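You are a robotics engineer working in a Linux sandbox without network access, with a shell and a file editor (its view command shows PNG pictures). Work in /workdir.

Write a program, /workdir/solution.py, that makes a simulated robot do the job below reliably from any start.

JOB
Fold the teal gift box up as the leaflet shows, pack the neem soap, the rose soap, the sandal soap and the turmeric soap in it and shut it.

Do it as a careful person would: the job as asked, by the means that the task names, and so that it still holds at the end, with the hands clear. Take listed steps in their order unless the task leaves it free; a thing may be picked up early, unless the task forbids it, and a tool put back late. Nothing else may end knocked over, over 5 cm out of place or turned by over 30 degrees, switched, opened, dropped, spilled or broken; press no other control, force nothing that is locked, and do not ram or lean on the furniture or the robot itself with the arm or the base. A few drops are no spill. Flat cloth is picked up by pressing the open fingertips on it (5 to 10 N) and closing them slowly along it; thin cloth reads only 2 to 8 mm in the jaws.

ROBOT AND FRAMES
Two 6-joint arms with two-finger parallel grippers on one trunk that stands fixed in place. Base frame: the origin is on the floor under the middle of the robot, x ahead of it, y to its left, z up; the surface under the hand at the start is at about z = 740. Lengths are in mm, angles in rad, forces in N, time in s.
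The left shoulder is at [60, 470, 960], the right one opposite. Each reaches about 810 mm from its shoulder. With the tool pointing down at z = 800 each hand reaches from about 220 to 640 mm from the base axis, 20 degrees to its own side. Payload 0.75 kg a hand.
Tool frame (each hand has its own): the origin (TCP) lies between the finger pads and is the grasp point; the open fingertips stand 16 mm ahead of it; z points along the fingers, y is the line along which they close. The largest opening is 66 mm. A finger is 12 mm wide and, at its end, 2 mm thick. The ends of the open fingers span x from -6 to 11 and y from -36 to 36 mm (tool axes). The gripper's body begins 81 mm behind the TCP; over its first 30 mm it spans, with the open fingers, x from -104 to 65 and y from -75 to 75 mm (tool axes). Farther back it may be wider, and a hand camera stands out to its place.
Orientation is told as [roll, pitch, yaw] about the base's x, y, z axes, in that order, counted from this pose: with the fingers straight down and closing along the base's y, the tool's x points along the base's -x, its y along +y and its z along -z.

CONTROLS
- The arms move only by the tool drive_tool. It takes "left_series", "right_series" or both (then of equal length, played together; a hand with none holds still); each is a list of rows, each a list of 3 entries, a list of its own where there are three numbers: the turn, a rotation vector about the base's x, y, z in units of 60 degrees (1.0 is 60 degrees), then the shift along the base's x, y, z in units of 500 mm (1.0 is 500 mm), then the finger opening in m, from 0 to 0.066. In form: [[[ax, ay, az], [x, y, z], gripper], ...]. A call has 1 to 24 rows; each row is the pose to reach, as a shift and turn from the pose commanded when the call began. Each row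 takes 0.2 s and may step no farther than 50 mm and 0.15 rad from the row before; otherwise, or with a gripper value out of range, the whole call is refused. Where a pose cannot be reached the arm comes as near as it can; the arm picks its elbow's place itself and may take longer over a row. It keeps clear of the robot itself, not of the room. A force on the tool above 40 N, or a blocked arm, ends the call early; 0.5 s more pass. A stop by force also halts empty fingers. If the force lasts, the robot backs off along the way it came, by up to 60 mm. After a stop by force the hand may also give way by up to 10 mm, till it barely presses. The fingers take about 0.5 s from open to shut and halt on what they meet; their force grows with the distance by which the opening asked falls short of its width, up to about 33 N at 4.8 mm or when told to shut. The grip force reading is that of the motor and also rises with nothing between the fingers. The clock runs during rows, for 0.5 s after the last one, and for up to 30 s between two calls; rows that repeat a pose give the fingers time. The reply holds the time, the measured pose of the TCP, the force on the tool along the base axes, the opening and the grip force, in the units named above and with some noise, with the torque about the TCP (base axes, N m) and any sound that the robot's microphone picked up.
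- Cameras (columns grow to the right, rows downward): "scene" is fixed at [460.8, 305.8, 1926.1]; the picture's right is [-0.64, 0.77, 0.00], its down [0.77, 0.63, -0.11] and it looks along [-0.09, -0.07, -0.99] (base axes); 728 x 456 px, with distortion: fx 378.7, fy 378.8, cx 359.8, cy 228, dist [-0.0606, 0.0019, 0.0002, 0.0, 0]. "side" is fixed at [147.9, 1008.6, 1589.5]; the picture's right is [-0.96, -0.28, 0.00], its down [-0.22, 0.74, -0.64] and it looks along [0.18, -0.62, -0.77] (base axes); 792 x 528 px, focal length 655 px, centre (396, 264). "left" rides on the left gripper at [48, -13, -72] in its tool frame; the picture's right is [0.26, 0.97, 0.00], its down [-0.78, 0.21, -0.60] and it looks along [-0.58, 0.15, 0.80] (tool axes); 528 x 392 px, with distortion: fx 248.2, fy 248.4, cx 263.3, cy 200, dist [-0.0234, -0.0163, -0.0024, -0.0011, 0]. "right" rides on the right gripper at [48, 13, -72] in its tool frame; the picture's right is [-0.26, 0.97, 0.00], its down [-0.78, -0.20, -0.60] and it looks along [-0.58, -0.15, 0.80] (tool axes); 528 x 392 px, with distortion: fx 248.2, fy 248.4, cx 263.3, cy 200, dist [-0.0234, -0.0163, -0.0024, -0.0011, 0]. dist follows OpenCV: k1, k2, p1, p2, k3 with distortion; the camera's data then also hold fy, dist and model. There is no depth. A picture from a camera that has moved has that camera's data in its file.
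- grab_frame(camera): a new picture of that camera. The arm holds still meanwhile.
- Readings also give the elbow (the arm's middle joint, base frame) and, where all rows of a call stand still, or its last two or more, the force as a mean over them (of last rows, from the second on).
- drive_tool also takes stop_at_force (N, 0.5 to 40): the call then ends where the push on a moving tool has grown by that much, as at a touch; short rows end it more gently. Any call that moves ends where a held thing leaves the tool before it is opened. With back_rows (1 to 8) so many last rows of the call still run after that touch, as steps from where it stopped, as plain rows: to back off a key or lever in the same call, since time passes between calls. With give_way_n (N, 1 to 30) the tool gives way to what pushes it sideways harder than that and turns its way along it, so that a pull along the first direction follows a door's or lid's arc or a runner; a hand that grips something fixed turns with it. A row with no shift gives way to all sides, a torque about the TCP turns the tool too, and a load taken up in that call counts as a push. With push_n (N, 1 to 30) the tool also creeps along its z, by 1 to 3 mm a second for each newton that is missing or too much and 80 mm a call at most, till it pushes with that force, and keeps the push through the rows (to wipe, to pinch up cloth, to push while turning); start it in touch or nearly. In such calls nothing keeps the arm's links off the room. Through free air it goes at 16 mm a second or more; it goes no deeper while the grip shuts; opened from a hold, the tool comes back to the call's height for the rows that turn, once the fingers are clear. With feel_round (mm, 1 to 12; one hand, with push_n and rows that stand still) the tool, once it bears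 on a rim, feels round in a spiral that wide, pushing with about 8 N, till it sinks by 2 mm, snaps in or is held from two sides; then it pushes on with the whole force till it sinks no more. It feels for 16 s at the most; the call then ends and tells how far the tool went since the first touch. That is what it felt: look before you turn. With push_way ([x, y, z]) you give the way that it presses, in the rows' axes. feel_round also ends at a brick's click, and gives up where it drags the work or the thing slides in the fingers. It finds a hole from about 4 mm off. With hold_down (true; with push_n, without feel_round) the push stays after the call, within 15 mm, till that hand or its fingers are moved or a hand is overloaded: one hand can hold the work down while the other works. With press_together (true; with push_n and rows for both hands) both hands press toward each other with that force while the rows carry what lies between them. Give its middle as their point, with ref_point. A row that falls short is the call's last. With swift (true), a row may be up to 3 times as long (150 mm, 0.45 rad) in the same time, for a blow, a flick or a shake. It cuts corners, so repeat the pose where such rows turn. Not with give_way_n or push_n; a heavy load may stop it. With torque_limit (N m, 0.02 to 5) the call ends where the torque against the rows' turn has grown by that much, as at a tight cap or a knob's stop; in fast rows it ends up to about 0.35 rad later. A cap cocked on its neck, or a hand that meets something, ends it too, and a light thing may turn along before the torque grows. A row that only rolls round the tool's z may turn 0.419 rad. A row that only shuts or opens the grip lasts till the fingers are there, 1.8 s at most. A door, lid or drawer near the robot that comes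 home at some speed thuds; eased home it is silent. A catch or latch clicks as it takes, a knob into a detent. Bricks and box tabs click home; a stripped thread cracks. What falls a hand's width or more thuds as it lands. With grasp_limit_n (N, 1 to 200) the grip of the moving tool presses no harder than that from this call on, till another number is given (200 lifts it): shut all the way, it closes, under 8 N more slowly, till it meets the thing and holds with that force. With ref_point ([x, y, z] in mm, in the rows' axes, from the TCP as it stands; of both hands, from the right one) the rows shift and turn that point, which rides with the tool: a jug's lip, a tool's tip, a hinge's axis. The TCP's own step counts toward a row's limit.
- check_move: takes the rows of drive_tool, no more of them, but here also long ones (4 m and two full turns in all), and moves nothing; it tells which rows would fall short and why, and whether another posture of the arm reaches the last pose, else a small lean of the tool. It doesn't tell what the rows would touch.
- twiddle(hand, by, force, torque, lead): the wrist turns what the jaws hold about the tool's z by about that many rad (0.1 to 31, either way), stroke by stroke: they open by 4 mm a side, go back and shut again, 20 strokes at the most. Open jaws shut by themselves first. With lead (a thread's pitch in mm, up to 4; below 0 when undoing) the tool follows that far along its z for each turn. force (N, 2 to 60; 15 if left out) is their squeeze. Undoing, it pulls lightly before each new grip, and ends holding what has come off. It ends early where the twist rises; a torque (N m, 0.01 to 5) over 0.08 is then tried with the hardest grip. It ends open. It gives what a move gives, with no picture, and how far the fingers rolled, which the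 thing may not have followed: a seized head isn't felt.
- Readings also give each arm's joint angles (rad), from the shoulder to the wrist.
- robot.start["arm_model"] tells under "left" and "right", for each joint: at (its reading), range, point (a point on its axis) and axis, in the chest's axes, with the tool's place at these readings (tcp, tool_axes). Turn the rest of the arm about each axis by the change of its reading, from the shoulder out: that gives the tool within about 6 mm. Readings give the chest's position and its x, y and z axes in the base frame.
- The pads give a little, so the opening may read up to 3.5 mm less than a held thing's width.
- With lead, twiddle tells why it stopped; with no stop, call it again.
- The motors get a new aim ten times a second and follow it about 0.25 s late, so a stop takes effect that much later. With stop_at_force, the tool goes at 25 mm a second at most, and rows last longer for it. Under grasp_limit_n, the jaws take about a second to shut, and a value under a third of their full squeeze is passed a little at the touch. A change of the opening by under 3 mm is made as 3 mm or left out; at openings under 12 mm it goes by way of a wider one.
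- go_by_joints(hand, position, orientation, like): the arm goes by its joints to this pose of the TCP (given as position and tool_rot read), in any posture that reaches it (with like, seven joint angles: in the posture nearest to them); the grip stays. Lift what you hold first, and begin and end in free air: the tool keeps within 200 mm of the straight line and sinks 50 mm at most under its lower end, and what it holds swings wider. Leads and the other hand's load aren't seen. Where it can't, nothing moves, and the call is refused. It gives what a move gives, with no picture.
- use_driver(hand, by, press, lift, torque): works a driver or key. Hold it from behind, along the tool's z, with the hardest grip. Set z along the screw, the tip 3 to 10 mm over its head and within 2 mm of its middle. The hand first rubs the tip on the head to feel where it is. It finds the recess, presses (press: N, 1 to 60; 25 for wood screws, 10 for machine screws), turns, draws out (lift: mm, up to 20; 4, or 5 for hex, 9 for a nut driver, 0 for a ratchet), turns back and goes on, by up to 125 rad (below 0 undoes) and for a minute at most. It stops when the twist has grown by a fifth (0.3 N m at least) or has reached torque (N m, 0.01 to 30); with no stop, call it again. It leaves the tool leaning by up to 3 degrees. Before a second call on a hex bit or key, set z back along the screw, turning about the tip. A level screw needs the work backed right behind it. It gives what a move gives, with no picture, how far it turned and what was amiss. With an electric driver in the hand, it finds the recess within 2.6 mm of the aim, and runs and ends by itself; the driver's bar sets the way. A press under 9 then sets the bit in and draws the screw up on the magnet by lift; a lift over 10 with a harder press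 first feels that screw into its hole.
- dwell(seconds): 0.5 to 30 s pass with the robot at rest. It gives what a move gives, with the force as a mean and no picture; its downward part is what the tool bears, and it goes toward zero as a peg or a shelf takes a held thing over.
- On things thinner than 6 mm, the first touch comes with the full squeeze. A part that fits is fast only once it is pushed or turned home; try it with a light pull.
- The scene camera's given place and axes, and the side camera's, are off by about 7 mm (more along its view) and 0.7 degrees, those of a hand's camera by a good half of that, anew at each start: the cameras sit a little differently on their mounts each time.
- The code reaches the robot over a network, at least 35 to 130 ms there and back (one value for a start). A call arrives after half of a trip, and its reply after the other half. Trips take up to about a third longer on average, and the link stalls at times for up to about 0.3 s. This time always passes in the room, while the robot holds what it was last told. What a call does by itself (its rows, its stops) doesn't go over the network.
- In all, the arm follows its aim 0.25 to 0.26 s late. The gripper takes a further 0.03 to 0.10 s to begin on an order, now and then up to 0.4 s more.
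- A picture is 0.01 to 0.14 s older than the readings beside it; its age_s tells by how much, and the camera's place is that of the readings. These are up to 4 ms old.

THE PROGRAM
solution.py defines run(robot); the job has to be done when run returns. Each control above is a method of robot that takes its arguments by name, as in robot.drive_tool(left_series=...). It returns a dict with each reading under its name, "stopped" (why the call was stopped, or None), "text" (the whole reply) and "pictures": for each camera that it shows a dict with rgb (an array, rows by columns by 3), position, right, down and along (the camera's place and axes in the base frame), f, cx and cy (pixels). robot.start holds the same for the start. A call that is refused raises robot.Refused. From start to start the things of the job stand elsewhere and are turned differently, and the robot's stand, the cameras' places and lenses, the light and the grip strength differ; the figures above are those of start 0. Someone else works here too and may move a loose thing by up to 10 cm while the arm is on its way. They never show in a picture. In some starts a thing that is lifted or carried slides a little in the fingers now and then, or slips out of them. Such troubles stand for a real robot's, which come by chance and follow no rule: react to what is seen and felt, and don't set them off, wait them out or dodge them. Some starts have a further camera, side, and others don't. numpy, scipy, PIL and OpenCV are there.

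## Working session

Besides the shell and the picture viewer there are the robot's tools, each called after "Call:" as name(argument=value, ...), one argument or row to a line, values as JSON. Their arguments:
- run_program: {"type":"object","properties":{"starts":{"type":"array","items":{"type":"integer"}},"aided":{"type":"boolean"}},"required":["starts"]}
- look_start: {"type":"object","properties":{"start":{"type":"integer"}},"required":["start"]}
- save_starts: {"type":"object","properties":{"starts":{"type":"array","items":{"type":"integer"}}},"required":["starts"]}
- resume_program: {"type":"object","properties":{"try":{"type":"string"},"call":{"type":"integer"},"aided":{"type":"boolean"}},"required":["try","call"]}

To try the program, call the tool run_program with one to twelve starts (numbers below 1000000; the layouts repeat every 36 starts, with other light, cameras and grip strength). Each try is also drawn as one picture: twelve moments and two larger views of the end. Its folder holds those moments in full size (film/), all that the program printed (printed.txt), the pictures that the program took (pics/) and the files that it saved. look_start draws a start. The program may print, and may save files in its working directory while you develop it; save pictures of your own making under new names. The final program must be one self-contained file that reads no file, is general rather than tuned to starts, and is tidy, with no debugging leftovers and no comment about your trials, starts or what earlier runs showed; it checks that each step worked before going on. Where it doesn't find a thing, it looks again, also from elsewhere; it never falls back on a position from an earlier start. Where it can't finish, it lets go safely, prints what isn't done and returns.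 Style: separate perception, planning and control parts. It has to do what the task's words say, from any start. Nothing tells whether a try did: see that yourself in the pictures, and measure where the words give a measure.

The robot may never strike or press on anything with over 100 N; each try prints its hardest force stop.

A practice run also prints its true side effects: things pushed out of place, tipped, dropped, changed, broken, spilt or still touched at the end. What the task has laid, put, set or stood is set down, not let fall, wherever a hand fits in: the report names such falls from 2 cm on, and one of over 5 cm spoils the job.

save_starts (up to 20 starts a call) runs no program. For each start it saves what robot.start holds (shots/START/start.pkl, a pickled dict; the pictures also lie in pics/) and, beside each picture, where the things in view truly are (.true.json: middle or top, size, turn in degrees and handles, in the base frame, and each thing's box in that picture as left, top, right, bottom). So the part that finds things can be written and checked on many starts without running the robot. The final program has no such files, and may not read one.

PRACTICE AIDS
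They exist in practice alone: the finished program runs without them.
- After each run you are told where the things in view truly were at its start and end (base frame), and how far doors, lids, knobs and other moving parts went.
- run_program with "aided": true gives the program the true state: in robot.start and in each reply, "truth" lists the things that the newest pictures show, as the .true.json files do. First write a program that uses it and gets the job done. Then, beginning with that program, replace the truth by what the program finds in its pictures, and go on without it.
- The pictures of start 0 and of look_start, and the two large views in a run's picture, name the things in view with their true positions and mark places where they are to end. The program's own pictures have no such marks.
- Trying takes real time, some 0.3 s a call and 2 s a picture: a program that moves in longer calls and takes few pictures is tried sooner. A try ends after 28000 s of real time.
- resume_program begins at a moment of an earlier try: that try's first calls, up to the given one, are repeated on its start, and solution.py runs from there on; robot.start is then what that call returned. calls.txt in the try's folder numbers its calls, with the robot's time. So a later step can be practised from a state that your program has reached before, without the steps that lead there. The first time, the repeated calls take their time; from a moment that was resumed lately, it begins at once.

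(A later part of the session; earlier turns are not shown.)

```bash
cd /workdir && ls src && wc -l src/*.py
```

```text
a_geometry.py
b_box.py
d_plan.py
e_control.py
f_job.py
mk.sh
mock.py
x_run.py
y_true.py
z_dev.py
  167 src/a_geometry.py
   72 src/b_box.py
  254 src/d_plan.py
  178 src/e_control.py
  328 src/f_job.py
   55 src/mock.py
   10 src/x_run.py
   20 src/y_true.py
   37 src/z_dev.py
 1121 total
```

```bash
cd /workdir/src && cat a_geometry.py b_box.py
```

```text
"""Fold the teal gift box as the leaflet shows, pack the four soaps in it and shut it.

Parts: geometry, the model of the box, perception, planning, arm control, and the job itself.
Lengths are in mm, forces in N, joint angles in rad, all other angles in degrees.
"""
from collections import namedtuple

import cv2
import numpy as np
from scipy.ndimage import map_coordinates
from scipy.optimize import least_squares
from scipy.spatial.transform import Rotation


class Unfinished(Exception):
    """A step cannot be done."""


# ======================================================================================
# Geometry
# ======================================================================================

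X, Y, UP = np.eye(3)
TABLE = 740.0


def vec(*values):
    return np.array(values, float)


def sin(degrees):
    return np.sin(np.radians(degrees))


def cos(degrees):
    return np.cos(np.radians(degrees))


def unit(v):
    return np.asarray(v, float) / np.linalg.norm(v)


def turn(axis, degrees):
    """Rotation matrix (or matrices) about a unit axis."""
    x, y, z = axis
    cross = np.array([[0, -z, y], [z, 0, -x], [-y, x, 0]])
    angle = np.asarray(degrees, float)[..., None, None]
    return np.eye(3) + sin(angle) * cross + (1 - cos(angle)) * (cross @ cross)


def turn_between(a, b):
    """Rotation vector that takes the axes a to the axes b."""
    return Rotation.from_matrix(b @ a.T).as_rotvec()


def axes(z, y):
    """Tool axes with the fingers along z, closing as nearly along y as they can."""
    z = unit(z)
    y = unit(y - z * (y @ z))
    return np.array([np.cross(y, z), y, z]).T


def place(pose, points):
    """Points of a thing that lies at pose (x, y, yaw; or many such), in the base frame."""
    pose = np.asarray(pose, float)
    origin = np.concatenate([pose[..., :2], np.full(pose.shape[:-1] + (1,), TABLE)], -1)
    if np.ndim(points) == 2:
        origin = origin[..., None, :]
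    return origin + np.asarray(points, float) @ np.swapaxes(turn(UP, pose[..., 2]), -1, -2)


def rectangle(length, width, z=0.0):
    return np.array([[-1, -1, 0], [1, -1, 0], [1, 1, 0], [-1, 1, 0]]) * vec(length, width, 0) / 2 + UP * z


def along_outline(corners, step):
    """Points round a polygon, at most step apart."""
    return np.concatenate([np.linspace(a, b, int(np.linalg.norm(b - a) / step) + 1, endpoint=False)
                           for a, b in zip(corners, np.roll(corners, -1, 0))])


class Way(namedtuple('Way', 'p R gap push', defaults=[np.zeros(3)])):
    """A pose of a hand, its opening, and the force that its fingertips are to exert."""

    def shifted(self, by):
        return Way(self.p + by, self.R, self.gap)

    def backed(self, distance):
        return self.shifted(-self.R[:, 2] * distance)

    def opened(self, gap):
        return self._replace(gap=gap)

    def placed(self, pose):
        R = turn(UP, pose[2])
        return Way(place(pose, self.p), R @ self.R, self.gap, R @ self.push)


TIP = vec(4.5, 0, 16)   # middle of the fingertips' ends in the tool frame
TIP_WIDTH, TIP_THICKNESS, WIDEST = 11.0, 2.5, 66.0


def tips_at(point, R, gap, across=0.0, push=(0, 0, 0), lowest=False):
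    """The way with the fingertips' end (so far across the jaws; or its lowest corner) at a point."""
    corner = -TIP_WIDTH / 2 * np.clip(R[2, 0] / 0.05, -1, 1) if lowest else 0.0
    return Way(point - R @ (TIP + vec(corner, across, 0)), R, gap, vec(*push))


# ---- Kinematics of the arms

SHOULDER = {'left': vec(60, 470, 960), 'right': vec(60, -470, 960)}
JOINT_SIGNS = {'left': vec(-1, 1, 1, -1, 1, -1), 'right': np.ones(6)}
JOINT_LOW = vec(-3.054, -1.815, 0.035, -3.054, -1.833, -3.054)
JOINT_HIGH = vec(3.054, 1.222, 3.107, 3.054, 2.199, 3.054)
UPPER_ARM, UPPER_ARM_BEND, FOREARM, HAND = 305.85, 0.1963, 300.0, 199.7
FINGERS_DOWN = np.diag([-1.0, 1, -1])
FLANGE = np.array([[0, 0, 1.0], [0, 1, 0], [-1, 0, 0]])
PLATFORM_FRONT, PLATFORM_UNDERSIDE, PLATFORM_TOP = 183.0, 785.0, 830.0


def joint(axis, angle):
    return turn(axis, np.degrees(angle))


def chain(side, q):
    """TCP, tool axes, and a point and the direction of each joint's axis."""
    shoulder, waist = SHOULDER[side], joint(UP, q[0])
    elbow = shoulder + waist @ joint(Y, q[1] + UPPER_ARM_BEND) @ UP * UPPER_ARM
    forearm = waist @ joint(Y, q[1] + q[2] - np.pi / 2)
    wrist = elbow + forearm[:, 0] * FOREARM
    rolled = forearm @ joint(X, q[3])
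    R = rolled @ joint(Y, q[4]) @ joint(X, q[5]) @ FLANGE
    points = np.array([shoulder, shoulder, elbow, wrist, wrist, wrist])
    directions = np.array([UP, waist[:, 1], waist[:, 1], forearm[:, 0], rolled[:, 1], R[:, 2]])
    return wrist + R[:, 2] * HAND, R, points, directions


def forward(side, q):
    return chain(side, q)[:2]


def inverse(side, p, R):
    """Joint angles for one pose or many; nan where the arm is too short."""
    wrist = p - R[..., 2] * HAND - SHOULDER[side]
    out, distance = np.hypot(wrist[..., 0], wrist[..., 1]), np.linalg.norm(wrist, axis=-1)
    with np.errstate(invalid='ignore'):
        at_shoulder = np.arccos((UPPER_ARM ** 2 + distance ** 2 - FOREARM ** 2) / (2 * UPPER_ARM * distance))
        at_elbow = np.arccos((UPPER_ARM ** 2 + FOREARM ** 2 - distance ** 2) / (2 * UPPER_ARM * FOREARM))
    q0 = np.arctan2(wrist[..., 1], wrist[..., 0])
    q1 = np.arctan2(out, wrist[..., 2]) - at_shoulder - UPPER_ARM_BEND
    q2 = np.pi - at_elbow + UPPER_ARM_BEND
    M = np.swapaxes(joint(UP, q0) @ joint(Y, q1 + q2 - np.pi / 2), -1, -2) @ R @ FLANGE.T
    return np.stack([q0, q1, q2, np.arctan2(M[..., 1, 0], -M[..., 2, 0]), np.arccos(np.clip(M[..., 0, 0], -1, 1)),
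                     np.arctan2(M[..., 0, 1], M[..., 0, 2])], -1)


def joint_margin(q):
    return np.nan_to_num(np.minimum(q - JOINT_LOW, JOINT_HIGH - q).min(-1), nan=-1.0)


def block(xs, ys, zs):
    return np.array([[x, y, z] for x in xs for y in ys for z in zs], float)


# Rail, two cameras and wrist of a gripper, in its tool frame.
HAND_BLOCKS = [block((-37, 25), (-75, 75), (-103, -72)), block((25, 62), (-28, 28), (-93, -73)),
               block((-114, -37), (-22, 22), (-145, -96)), block((-35, 35), (-40, 40), (-230, -103))]


# ======================================================================================
# The box: u (x) points from the base to the lid, v (y) to the left, z up from the table
# ======================================================================================

CARD = 2.8
Panel = namedtuple('Panel', 'parent hinge outward outline')   # as it lies in the flat blank


def cut_blank():
    def flat(points):
        return np.array([[u, v, CARD / 2] for u, v in points])

    def both_halves(points):
        return flat(points + [(u, -v) for u, v in reversed(points)])

    def across(parent, u, half):
        return Panel(parent, vec(u, 0, CARD / 2), X * np.sign(u), both_halves(half))

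    panels = {
        'base': Panel(None, None, None, both_halves([(-66.5, 101.5), (66.4, 101.5)])),
        'front wall': across('base', -66.5, [(-66.5, 101.5), (-115.2, 101.5)]),
        'wall top': across('front wall', -115.2, [(-115.2, 99.3), (-121.7, 99.3)]),
        'inner wall': across('wall top', -121.7, [(-121.7, 99.3), (-167, 96.5), (-167, 73), (-170.2, 71),
                                                  (-170.2, 41), (-167, 39)]),
        'back wall': across('base', 66.4, [(66.4, 101.5), (114.4, 101.5)]),
        'lid': across('back wall', 114.4, [(114.4, 97.2), (237.5, 97.2)]),
        'flap': across('lid', 237.5, [(237.5, 92), (276.5, 81)]),
    }
    for name, s in (('left', 1), ('right', -1)):
        def beside(parent, hinge, outward, points):
            return Panel(parent, vec(hinge[0], s * hinge[1], CARD / 2), outward, flat([(u, s * v) for u, v in points]))

        panels[name + ' side'] = beside('base', (0, 101.5), s * Y,
                                        [(-63.5, 101.5), (-63.5, 149.7), (63, 149.7), (63, 101.5)])
        panels[name + ' front ear'] = beside(name + ' side', (-63.5, 126), -X,
                                             [(-63.5, 104.5), (-122, 104.5), (-122, 138), (-104, 148), (-63.5, 148)])
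        panels[name + ' back ear'] = beside(name + ' side', (63, 126), X,
                                            [(63, 104.5), (118, 104.5), (118, 138), (100, 148), (63, 148)])
        panels[name + ' wing'] = beside('lid', (188, 97.2), s * Y, [(120.5, 97.2), (125, 112.5), (140, 126),
                                                                    (163, 137.5), (214, 137.5), (229.5, 97.2)])
    return panels


PANELS = cut_blank()
CREASES = [name for name in PANELS if name != 'base']
SOAP = vec(70, 40, 21)
TRAY, TRAY_FLOOR = vec(190, 220, 14), 4.0


def panel_frames(angles):
    """For each panel, (R, t) that take its points from the flat blank to their folded place."""
    frames = {'base': (np.eye(3), np.zeros(3))}
    for name in CREASES:
        panel = PANELS[name]
        R, t = frames[panel.parent]
        fold = turn(np.cross(panel.outward, UP), angles[name])
        frames[name] = R @ fold, t + R @ (panel.hinge - fold @ panel.hinge)
    return frames


def footprint(angles):
    """Points along the edges of all panels."""
    return np.concatenate([along_outline(PANELS[name].outline, 40) @ R.T + t
                           for name, (R, t) in panel_frames(angles).items()])


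def depth(name):
    """How far a panel reaches from its crease."""
    panel = PANELS[name]
    return 45.3 if name == 'inner wall' else ((panel.outline - panel.hinge) @ panel.outward).max()
```

```bash
cd /workdir/src && cat d_plan.py
```

```text
# ======================================================================================
# Planning: the hands' ways in the frame of the box, and where box and tray should lie
# ======================================================================================

class Lever:
    """Folds a panel that lies on the table with one hand: one finger (the heel) presses the card
    behind the crease, and the hand tips over it while the other (the toe) pushes the panel."""
    PRESS, TILT = 17.0, 45.0

    def __init__(self, name, along, flip):
        panel = PANELS[name]
        self.outward, self.flip = panel.outward, flip
        self.axis = np.cross(panel.outward, UP)
        setback = 3.3 if name == 'inner wall' else 0.0   # it bends together with the wall's top
        self.hinge = panel.hinge * (1, 1, 0) + self.axis * along - panel.outward * setback
        self.depth = depth(name) + setback

    def way(self, behind, tilt, gap, height=None):
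        """The heel so far behind the crease: pressing, or at a height over the card."""
        R = turn(self.axis, tilt) @ axes(-UP, self.flip * self.outward)
        heel = self.hinge - self.outward * (behind + TIP_THICKNESS) + UP * (CARD + (-0.5 if height is None else height))
        return tips_at(heel, R, gap, -self.flip * (gap / 2 + TIP_THICKNESS), -UP * self.PRESS * (height is None))

    def keys(self):
        return [self.way(12, 0, WIDEST), self.way(12, 25, 60), self.way(12, 47, 50), self.way(38, self.TILT, 10)]

    def gap(self, behind, tilt, angle):
        """The opening at which the toe has the panel at an angle."""
        e, ahead = behind + TIP_THICKNESS, angle - tilt
        on_edge = (e * cos(tilt) + self.depth * cos(ahead) + CARD / 2 * sin(ahead) - TIP_THICKNESS
                   - 0.098 * (self.depth * sin(ahead) - e * sin(tilt)))
        if ahead <= 70:
            return on_edge
        return max(on_edge, (e * sin(angle) + CARD / 2 * (1 - cos(angle))) / sin(ahead) - TIP_THICKNESS)

    def carried_to(self, behind, tilt, start, share=1.0):
        """The panel's angle where its edge stays on one spot of the toe."""
        height = self.depth * sin(start) + share * (behind + TIP_THICKNESS) * sin(tilt)
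        return tilt + np.degrees(np.arcsin(min(height / self.depth, sin(75))))

    def prising(self, behind, first_tilt, width):
        """Lifts the edge of a flat panel, which is squeezed between the fingers at this width."""
        actual = width - self.depth + 1
        return [self.way(behind, tilt, width + self.gap(actual, tilt, self.carried_to(actual, tilt, 0))
                         - self.gap(actual, 0, 0)).opened(20)
                for tilt in np.r_[first_tilt + vec(0.7, 1.7, 3), np.linspace(5, 47, 15)]]

    def bending(self, behind, start, goal):
        """Takes a panel whose edge is off the table as far towards the goal as one stroke can."""
        goal = min(goal, 88 + self.TILT + np.degrees(np.arcsin(behind * cos(self.TILT) / self.depth)))
        stroke = [(tilt, min(self.carried_to(behind, tilt, start - 2, 0.85), goal))
                  for tilt in np.linspace(0, self.TILT, 10)]
        if stroke[-1][1] - self.TILT > 40:
            stroke += [(self.TILT, angle) for angle in np.linspace(stroke[-1][1], goal, 6)[1:]]
        return [self.way(behind, tilt, self.gap(behind, tilt, angle)) for tilt, angle in stroke]


def grip_on(name, angles, u, v, approach, flip, gap=0.0):
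    """The way that pinches a panel at (u, v), the fingers pointing along approach, as in the flat blank."""
    R, t = panel_frames(angles)[name]
    return tips_at(R @ vec(u, v, CARD / 2) + t, R @ axes(approach, flip * UP), gap)


def sign(name):
    return 1 if name.startswith('left') else -1


def ear_ways(name, angles, flip, stops):
    s, panel = sign(name), PANELS[name]
    u = panel.hinge[0] + panel.outward[0] * 37
    return [grip_on(name, {**angles, name: stop}, u, s * 126, -s * Y, flip) for stop in stops]


def holding_way(u, v, lean, flip):
    """Shut fingers press the card down, the hand leaning so far towards the lid."""
    return tips_at(vec(u, v, CARD - 0.5), axes(vec(-sin(lean), 0, -cos(lean)), flip * X), 0, push=-16 * UP, lowest=True)


def wall_raising_ways(angles, flip):
    """Lifts the front wall by the inner wall, which stands on it, and eases it half way back."""
    start, top = angles['front wall'], 52.0

    def way(wall, hand):
        bent = {**angles, 'front wall': wall, 'inner wall': angles['inner wall'] + hand - (wall - start)}
        return grip_on('inner wall', bent, -144.7, 0, X, flip)

    hand = min(0.6 * (top - start), 115 - start - angles['wall top'] - angles['inner wall'])
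    return ([way(start + (top - start) * t, hand * t) for t in np.linspace(0, 1, 9)],
            [way(wall, hand) for wall in np.linspace(top, 0.45 * top, 5)[1:]])


class Roller:
    """Open jaws astride the front wall: the outer finger stands it up, the inner one tucks the inner wall in."""
    TILT = 38.0

    def __init__(self, flip):
        self.flip = flip

    def way(self, inward, height, tilt, gap):
        """The outer fingertip so far inward of the front wall's crease, and so high."""
        R = axes(vec(sin(tilt), 0, -cos(tilt)), -self.flip * X)
        return tips_at(PANELS['front wall'].hinge + vec(inward, 0, height), R, gap, self.flip * gap / 2)

    def behind_wall(self, wall):
        return self.way(-56 * cos(wall) - 10, max(4, 40 * sin(wall) - 10), 12, WIDEST)

    def standing(self, wall):
        arc = [self.way(-40 * cos(a) - 1.4, 40 * sin(a) - 1.4 * cos(a), 25, WIDEST) for a in np.linspace(wall + 8, 90, 8)]
        return ([self.behind_wall(wall).shifted(X * 16)] + arc
                + [self.way(1, 40, 25, WIDEST), self.way(1, 40, self.TILT, WIDEST)])

    def tucking(self):
        return [self.way(1, *row) for row in ((40, self.TILT, 38), (39, 15, 35), (32, 5, 31), (24, 0, 25), (18, 0, 16))]

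    def keys(self):
        return [self.behind_wall(18), self.way(1, 40, self.TILT, WIDEST), self.way(1, 14, 0, 8)]


# Where the soaps go (u, v), and how far off their middle they are held so that the fingers miss the ears.
SOAP_PLACES = [(-16, 41, 0), (-16, -41, 0), (34, 41, -15), (34, -41, 15)]
SOAP_GRIP_DEPTH = 12.0


def soap_way(point, yaw, flip, gap):
    """Fingers down across a soap whose underside's middle is at the point, its length along yaw."""
    return tips_at(point + UP * (SOAP[2] - SOAP_GRIP_DEPTH), axes(-UP, flip * turn(UP, yaw) @ Y), gap)


def lid_raising_ways(angles, wing, flip):
    """Lifts lid and back wall by a wing, and eases them back."""
    start = vec(angles['back wall'], angles['lid'])
    poses = np.r_[np.linspace(start, (72, 24), 12), np.linspace((72, 24), (40, 10), 5)[1:]]
    ways = [grip_on(wing, {**angles, 'back wall': wall, 'lid': lid}, 163, sign(wing) * 116,
                    unit(-X - sign(wing) * Y), flip) for wall, lid in poses]
    return ways[:12], ways[12:]


def lid_pushing_way(wall, lid, flip, off=0.0):
    """Fingertips on (or so far off) the outside of the lid, near its flap."""
    R, t = panel_frames({**dict.fromkeys(CREASES, 0.0), 'back wall': wall, 'lid': lid})['lid']
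    lean = np.interp(wall + lid, (90, 170), (45, 15))
    hand = axes(vec(-sin(lean), 0, -cos(lean)), flip * Y)
    return tips_at(R @ vec(218, 0, -off - 2) + t, hand, 40)


def lid_closing_ways(angles, flip):
    start = vec(angles['back wall'], angles['lid'])
    stops = np.r_[np.linspace(start, (80, 50), 10), np.linspace((80, 50), (80, 88), 8)[1:], [(85, 89), (90, 90)]]
    return [lid_pushing_way(*start, flip, 30)] + [lid_pushing_way(wall, lid, flip) for wall, lid in stops]


Option = namedtuple('Option', 'side ways choice farthest', defaults=[900.0])   # one manner of doing a step
HAND_POINTS = np.concatenate(HAND_BLOCKS)


def outside(points, pose, size):
    """How far points lie outside a rectangle at a pose (or at many, one to each row of points)."""
    pose = np.asarray(pose, float)
    local = (points - place(pose, np.zeros((1, 3)))) @ turn(UP, pose[..., 2])
    return (np.abs(local[..., :2]) - size[:2] / 2).max(-1)


class Planner:
    """Judges steps by the joint travel and the room that they leave to spare, and finds places for them."""
    ENOUGH, AMPLE = 0.09, 0.22

    def __init__(self, room):
        self.room = room

    def off_stand(self, points):
        return np.maximum(self.room.stand[0] - points[..., 0], self.room.stand[1] - points[..., 1])

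    def on_table(self, points):
        return np.minimum(points[..., 0] - self.room.near, points[..., 1] - self.room.right)

    def comfort(self, option, poses):
        poses = np.atleast_2d(poses)
        worst = np.full(len(poses), 1.0)
        for way in option.ways:
            p, R = place(poses, way.p), turn(UP, poses[:, 2]) @ way.R
            q = inverse(option.side, p, R)
            hand = p[:, None] + HAND_POINTS @ np.swapaxes(R, 1, 2)
            off_platform = np.maximum(hand[..., 0] - PLATFORM_FRONT, hand[..., 2] - PLATFORM_TOP)
            spare = [np.minimum(off_platform, self.off_stand(hand)).min(1) - 5,
                     option.farthest - np.linalg.norm((p - SHOULDER[option.side])[:, :2], axis=1)]
            if way.push.any():
                spare.append(self.on_table(p) - way.gap / 2)
            worst = np.minimum.reduce([worst, joint_margin(q), np.nan_to_num(q[:, 4] - 0.22), np.min(spare, 0) / 120])
        return worst

    def choose(self, options, pose):
        """The easiest of the options with the box where it is, or None."""
        ease = [self.comfort(option, pose)[0] for option in options]
        return options[int(np.argmax(ease))] if max(ease) >= self.ENOUGH else None

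    def clearance(self, poses, angles, trays):
        """Of the box at these poses, from trays, leaflet, the robot's platform and the table's edges."""
        poses, edges = np.atleast_2d(poses), footprint(angles)
        points = place(poses, edges)
        high = points[:, edges[:, 2] > PLATFORM_UNDERSIDE - TABLE - 8, 0]
        spare = [self.off_stand(points).min(1) - 10, self.on_table(poses) - 50,
                 high.min(1, initial=999) - PLATFORM_FRONT]
        return np.min(spare + [outside(points, tray, TRAY).min(1) for tray in trays], 0)

    def box_place(self, steps, angles, trays, usual, turnable=True):
        """A pose near the usual one at which each step has an easy option, and nothing is in the way."""
        yaws = usual[2] + (np.arange(-40, 41, 5) if turnable else np.zeros(1))
        poses = block(np.arange(270, 461, 10), np.arange(-110, 331, 10), yaws)
        clear = self.clearance(poses, angles, trays)
        keep = clear >= min(12, clear.max())
        poses, clear = poses[keep], clear[keep]
        ease = np.min([np.max([self.comfort(option, poses) for option in options], 0) for options in steps], 0)
        away = np.linalg.norm((poses - usual) * (1, 1, 3), axis=1)
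        return poses[np.argmax(1500 * np.minimum(ease, self.AMPLE) + 3 * np.minimum(clear, 25) - away)]

    def carrying(self, box, goal, trays):
        """A grip on a standing wall, and the poses through which it takes the box towards the goal."""
        angles, grips = box.angles, []
        for flip in (1, -1):
            for wall in ('left side', 'right side'):
                if angles[wall] > 55:
                    grips += [grip_on(wall, angles, u, sign(wall) * 127.5, -sign(wall) * Y, flip) for u in (-32, 0, 32)]
        t = np.linspace(0, 1, 13)
        early, late = np.minimum(2 * t, 1), np.maximum(2 * t - 1, 0)
        paths = [box.pose + (goal - box.pose) * np.c_[shift, shift, spin]
                 for shift, spin in ((t, t), (early, t), (t, late), (t, early), (late, t))]
        path = max(paths, key=lambda poses: min(8, self.clearance(poses[1:], angles, trays).min()))
        options = [Option(side, [grip, grip.backed(50)], None) for side in SHOULDER for grip in grips]
        ease = np.array([np.minimum.accumulate(self.comfort(option, path)) for option in options])
        for option, row in zip(options, ease):   # the wrist cannot pass the end of its roll on the way
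            ways = [option.ways[0].placed(pose) for pose in path]
            roll = inverse(option.side, np.array([w.p for w in ways]), np.array([w.R for w in ways]))[:, 5]
            row[1:][np.cumsum(np.abs(np.diff(roll)) > 2) > 0] = -1
        count = int((ease.max(0) >= 0.05).sum())
        if count < 2:
            raise Unfinished('no hand can move the box')
        return options[int(np.argmax(ease[:, count - 1]))], path[:count]

    def tray_places(self, tray, boxes):
        """Places to which the right hand can slide the tray, and their clearance from boxes (pose, angles)."""
        poses = block(np.arange(310, 721, 10), np.arange(-480, 0, 10), [tray[2]])
        poses = poses[(self.on_table(poses) >= 70) & (np.linalg.norm(poses[:, :2] - SHOULDER['right'][:2], axis=1) < 690)]
        points = np.concatenate([place(pose, footprint(angles)) for pose, angles in boxes])
        return poses, outside(points, poses, TRAY).min(1)


def tray_way(pose, yaw_of_hand):
    """Shut fingers press on the middle of the tray, leaning outwards as far as the reach demands."""
    outward = (vec(*pose[:2], 0) - SHOULDER['right']) * (1, 1, 0)
    lean = np.interp(np.linalg.norm(outward), (540, 690), (0, 36))
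    R = axes(unit(outward) * sin(lean) - UP * cos(lean), turn(UP, yaw_of_hand) @ Y)
    return tips_at(vec(*pose[:2], TABLE + TRAY_FLOOR - 0.5), R, 0, push=-8 * UP, lowest=True)
```

```bash
cd /workdir/src && cat e_control.py
```

```text
# ======================================================================================
# Arm control
# ======================================================================================

class Link:
    """The robot and its latest readings."""

    def __init__(self, robot):
        self.robot, self.readings = robot, robot.start

    def wait(self, seconds):
        self.readings = self.robot.dwell(seconds=seconds)

    def drive(self, side, rows, **options):
        self.readings = self.robot.drive_tool(**{side + '_series': rows}, **options)
        return self.readings


class Blocked(Exception):
    """A hand has met something hard, or cannot go where it is sent."""


class Arm:
    """One arm, commanded in true coordinates, ahead of its joints' play, sag and give."""
    PLAY = vec(3, 16, 8, 2, 4.5, 3.5) / 1000        # rad
    SAG = vec(0, 3.2, 1.1, 8, 3, 0) / 1000          # rad per N m of its own weight
    STIFFNESS = vec(105, 245, 280, 30, 80, 12)      # N m per rad
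    State = namedtuple('State', 'q heading gap push')

    def __init__(self, link, side):
        self.link, self.side = link, side
        self.offsets, self.shift = np.zeros(6), np.zeros(3)   # true less read: joints, and place
        self.state = self.State(self.joints(), np.zeros(6), min(WIDEST, self.width()), np.zeros(3))
        self.relax()

    def width(self):
        return self.link.readings[self.side + '_width']

    def grip_force(self):
        return self.link.readings[self.side + '_grip_force']

    def joints(self):
        """Joint readings, worked back from the tool's pose, which is told more finely."""
        readings = self.link.readings
        R = Rotation.from_euler('xyz', readings[self.side + '_tool_rot']).as_matrix() @ FINGERS_DOWN
        fine = inverse(self.side, vec(*readings[self.side + '_position']), R)
        coarse = np.delete(readings[self.side + '_joint angles'], 2) * JOINT_SIGNS[self.side]
        return fine if np.abs(fine - coarse).max() < 0.05 else coarse

    def pose_at(self, q):
        p, R = forward(self.side, q + self.offsets)
        return p + self.shift, R

    def measured(self):
        return Way(*self.pose_at(self.joints()), self.width())

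    def aim(self):
        return Way(*self.pose_at(self.state.q), self.state.gap, self.state.push)

    def solve(self, way):
        q = inverse(self.side, way.p - self.shift, way.R) - self.offsets
        if joint_margin(q) < 0.01:
            raise Blocked('out of reach')
        return q

    def command(self, state):
        p, R, points, directions = chain(self.side, state.q)
        masses = ((0.8, points[1:3].mean(0), 2), (0.75, points[2:4].mean(0), 3), (1.0, points[3] + R[:, 2] * 85, 6))

        def torques(force, at):
            return (directions * np.cross((at - points) / 1000, force)).sum(1)

        weight = sum(torques(-9.81 * mass * UP, at) * (np.arange(6) < borne_by) for mass, at, borne_by in masses)
        return (state.q - self.SAG * weight + self.PLAY * state.heading + self.correction
                + torques(state.push, p + R @ TIP) / self.STIFFNESS)

    def relax(self):
        """Take the present pose for the one that was aimed at."""
        self.correction = np.zeros(6)
        self.state = self.state._replace(q=self.joints(), push=np.zeros(3))
        self.commanded = self.command(self.state)

    def play(self, steps, **options):
        """Send steps of (joints, opening, push) as rows; go on where only the grip has lost touch."""
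        while steps:
            rows, states = self.rows(steps)
            reply = self.link.drive(self.side, rows, **options)
            if not reply['stopped'] and 'out of reach' not in reply['text']:
                self.commanded, self.state, count = states[-1]
                steps = steps[count:]
                continue
            self.state = self.state._replace(gap=min(WIDEST, self.width()))
            self.relax()
            if 'left the tool' not in (reply['stopped'] or ''):
                raise Blocked(reply['stopped'] or 'out of reach')
            apart = [np.abs(q - self.state.q).sum() for q, _, _ in steps[:states[-1][2]]]
            steps = steps[int(np.argmin(apart)):]

    def rows(self, steps):
        """The rows of one call, and after each the command, the state and how many steps are done."""
        origin, start = forward(self.side, self.commanded)
        rows, states, state, last = [], [], self.state, self.commanded
        for count, (q, gap, push) in enumerate(steps, 1):
            state = self.State(q, np.clip(state.heading + (q - state.q) / 0.0015, -1, 1), gap, push)
            command = self.command(state)
            (p0, R0), (p1, R1) = forward(self.side, last), forward(self.side, command)
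            parts = int(max(np.linalg.norm(p1 - p0) / 46, np.linalg.norm(turn_between(R0, R1)) / 0.14)) + 1
            if rows and len(rows) + parts > 24:
                break
            for part in np.linspace(last, command, parts + 1)[1:]:
                p, R = forward(self.side, part)
                rows.append([(turn_between(start, R) / (np.pi / 3)).tolist(), ((p - origin) / 500).tolist(),
                             float(np.clip(gap, 0, WIDEST)) / 1000])
            last = command
            states.append((command, state, count))
        return rows, states

    def follow(self, ways, step=30.0, spin=0.11, jaw=100.0, **options):
        """Go straight from way to way, by at most so many mm, rad and mm of opening a row."""
        steps, a = [], self.aim()
        for b in ways:
            rotation = turn_between(a.R, b.R)
            count = int(max(np.linalg.norm(b.p - a.p) / step, np.linalg.norm(rotation) / spin,
                            abs(b.gap - a.gap) / jaw, np.linalg.norm(b.push - a.push) / 8)) + 1
            for t in np.linspace(0, 1, count + 1)[1:]:
                way = Way(a.p + (b.p - a.p) * t, Rotation.from_rotvec(rotation * t).as_matrix() @ a.R, 0)
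                steps.append((self.solve(way), a.gap + (b.gap - a.gap) * t, a.push + (b.push - a.push) * t))
            a = b
        self.play(steps, **options)

    def reach(self, way, tolerance=0.7, tries=2):
        """Go to a way through free air, and mend what is left of the error."""
        for _ in range(tries):
            self.relax()
            self.follow([way])
            if np.linalg.norm(self.measured().p - way.p) < tolerance:
                break

    def insist(self):
        """Under a load, aim beyond the way by as much as the arm has fallen short."""
        self.correction = np.clip(self.correction + self.state.q - self.joints(), -0.03, 0.03)
        self.follow([self.aim()])

    def travel(self, way, height):
        """Rise, and swing by the joints to above a way, with the fingertips so high over the table."""
        def raised(w):
            return w.shifted(UP * max(0.0, TABLE + height + TIP[2] - w.p[2]))

        self.relax()
        here = self.aim()
        rise = np.linspace(here.p, raised(here).p, int((raised(here).p[2] - here.p[2]) / 35) + 2)[1:]
        steps = [(self.solve(Way(p, here.R, 0)), here.gap, np.zeros(3)) for p in rise]
        q0, q1 = steps[-1][0], self.solve(raised(way))
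        count = int((np.abs(q1 - q0) / vec(0.08, 0.08, 0.08, 0.13, 0.13, 0.13)).max()) + 1
        self.play(steps + [(q, way.gap, np.zeros(3)) for q in np.linspace(q0, q1, count + 1)[1:]])

    def pinch(self, force):
        self.follow([self.aim().opened(0)] * 3, jaw=8, grasp_limit_n=force)

    def let_go(self, gap=26.0, distance=50.0):
        way = self.aim().shifted(0).opened(gap)
        self.follow([way, way, way.backed(distance)], jaw=12)

    def press(self, way, height):
        """Come down on the way's point and bear on it with its push."""
        self.travel(way.shifted(0), height)
        self.reach(way.shifted(UP * 4.5))
        self.follow([way.shifted(UP * 0.5), way], step=3)

    def lift(self, by=70.0):
        way = self.aim()
        self.follow([way.shifted(UP * 3), way.shifted(UP * by)])

    def park(self):
        s = 1 if self.side == 'left' else -1
        self.travel(Way(vec(250, s * 480, 1010), FINGERS_DOWN, self.state.gap), 200)
```

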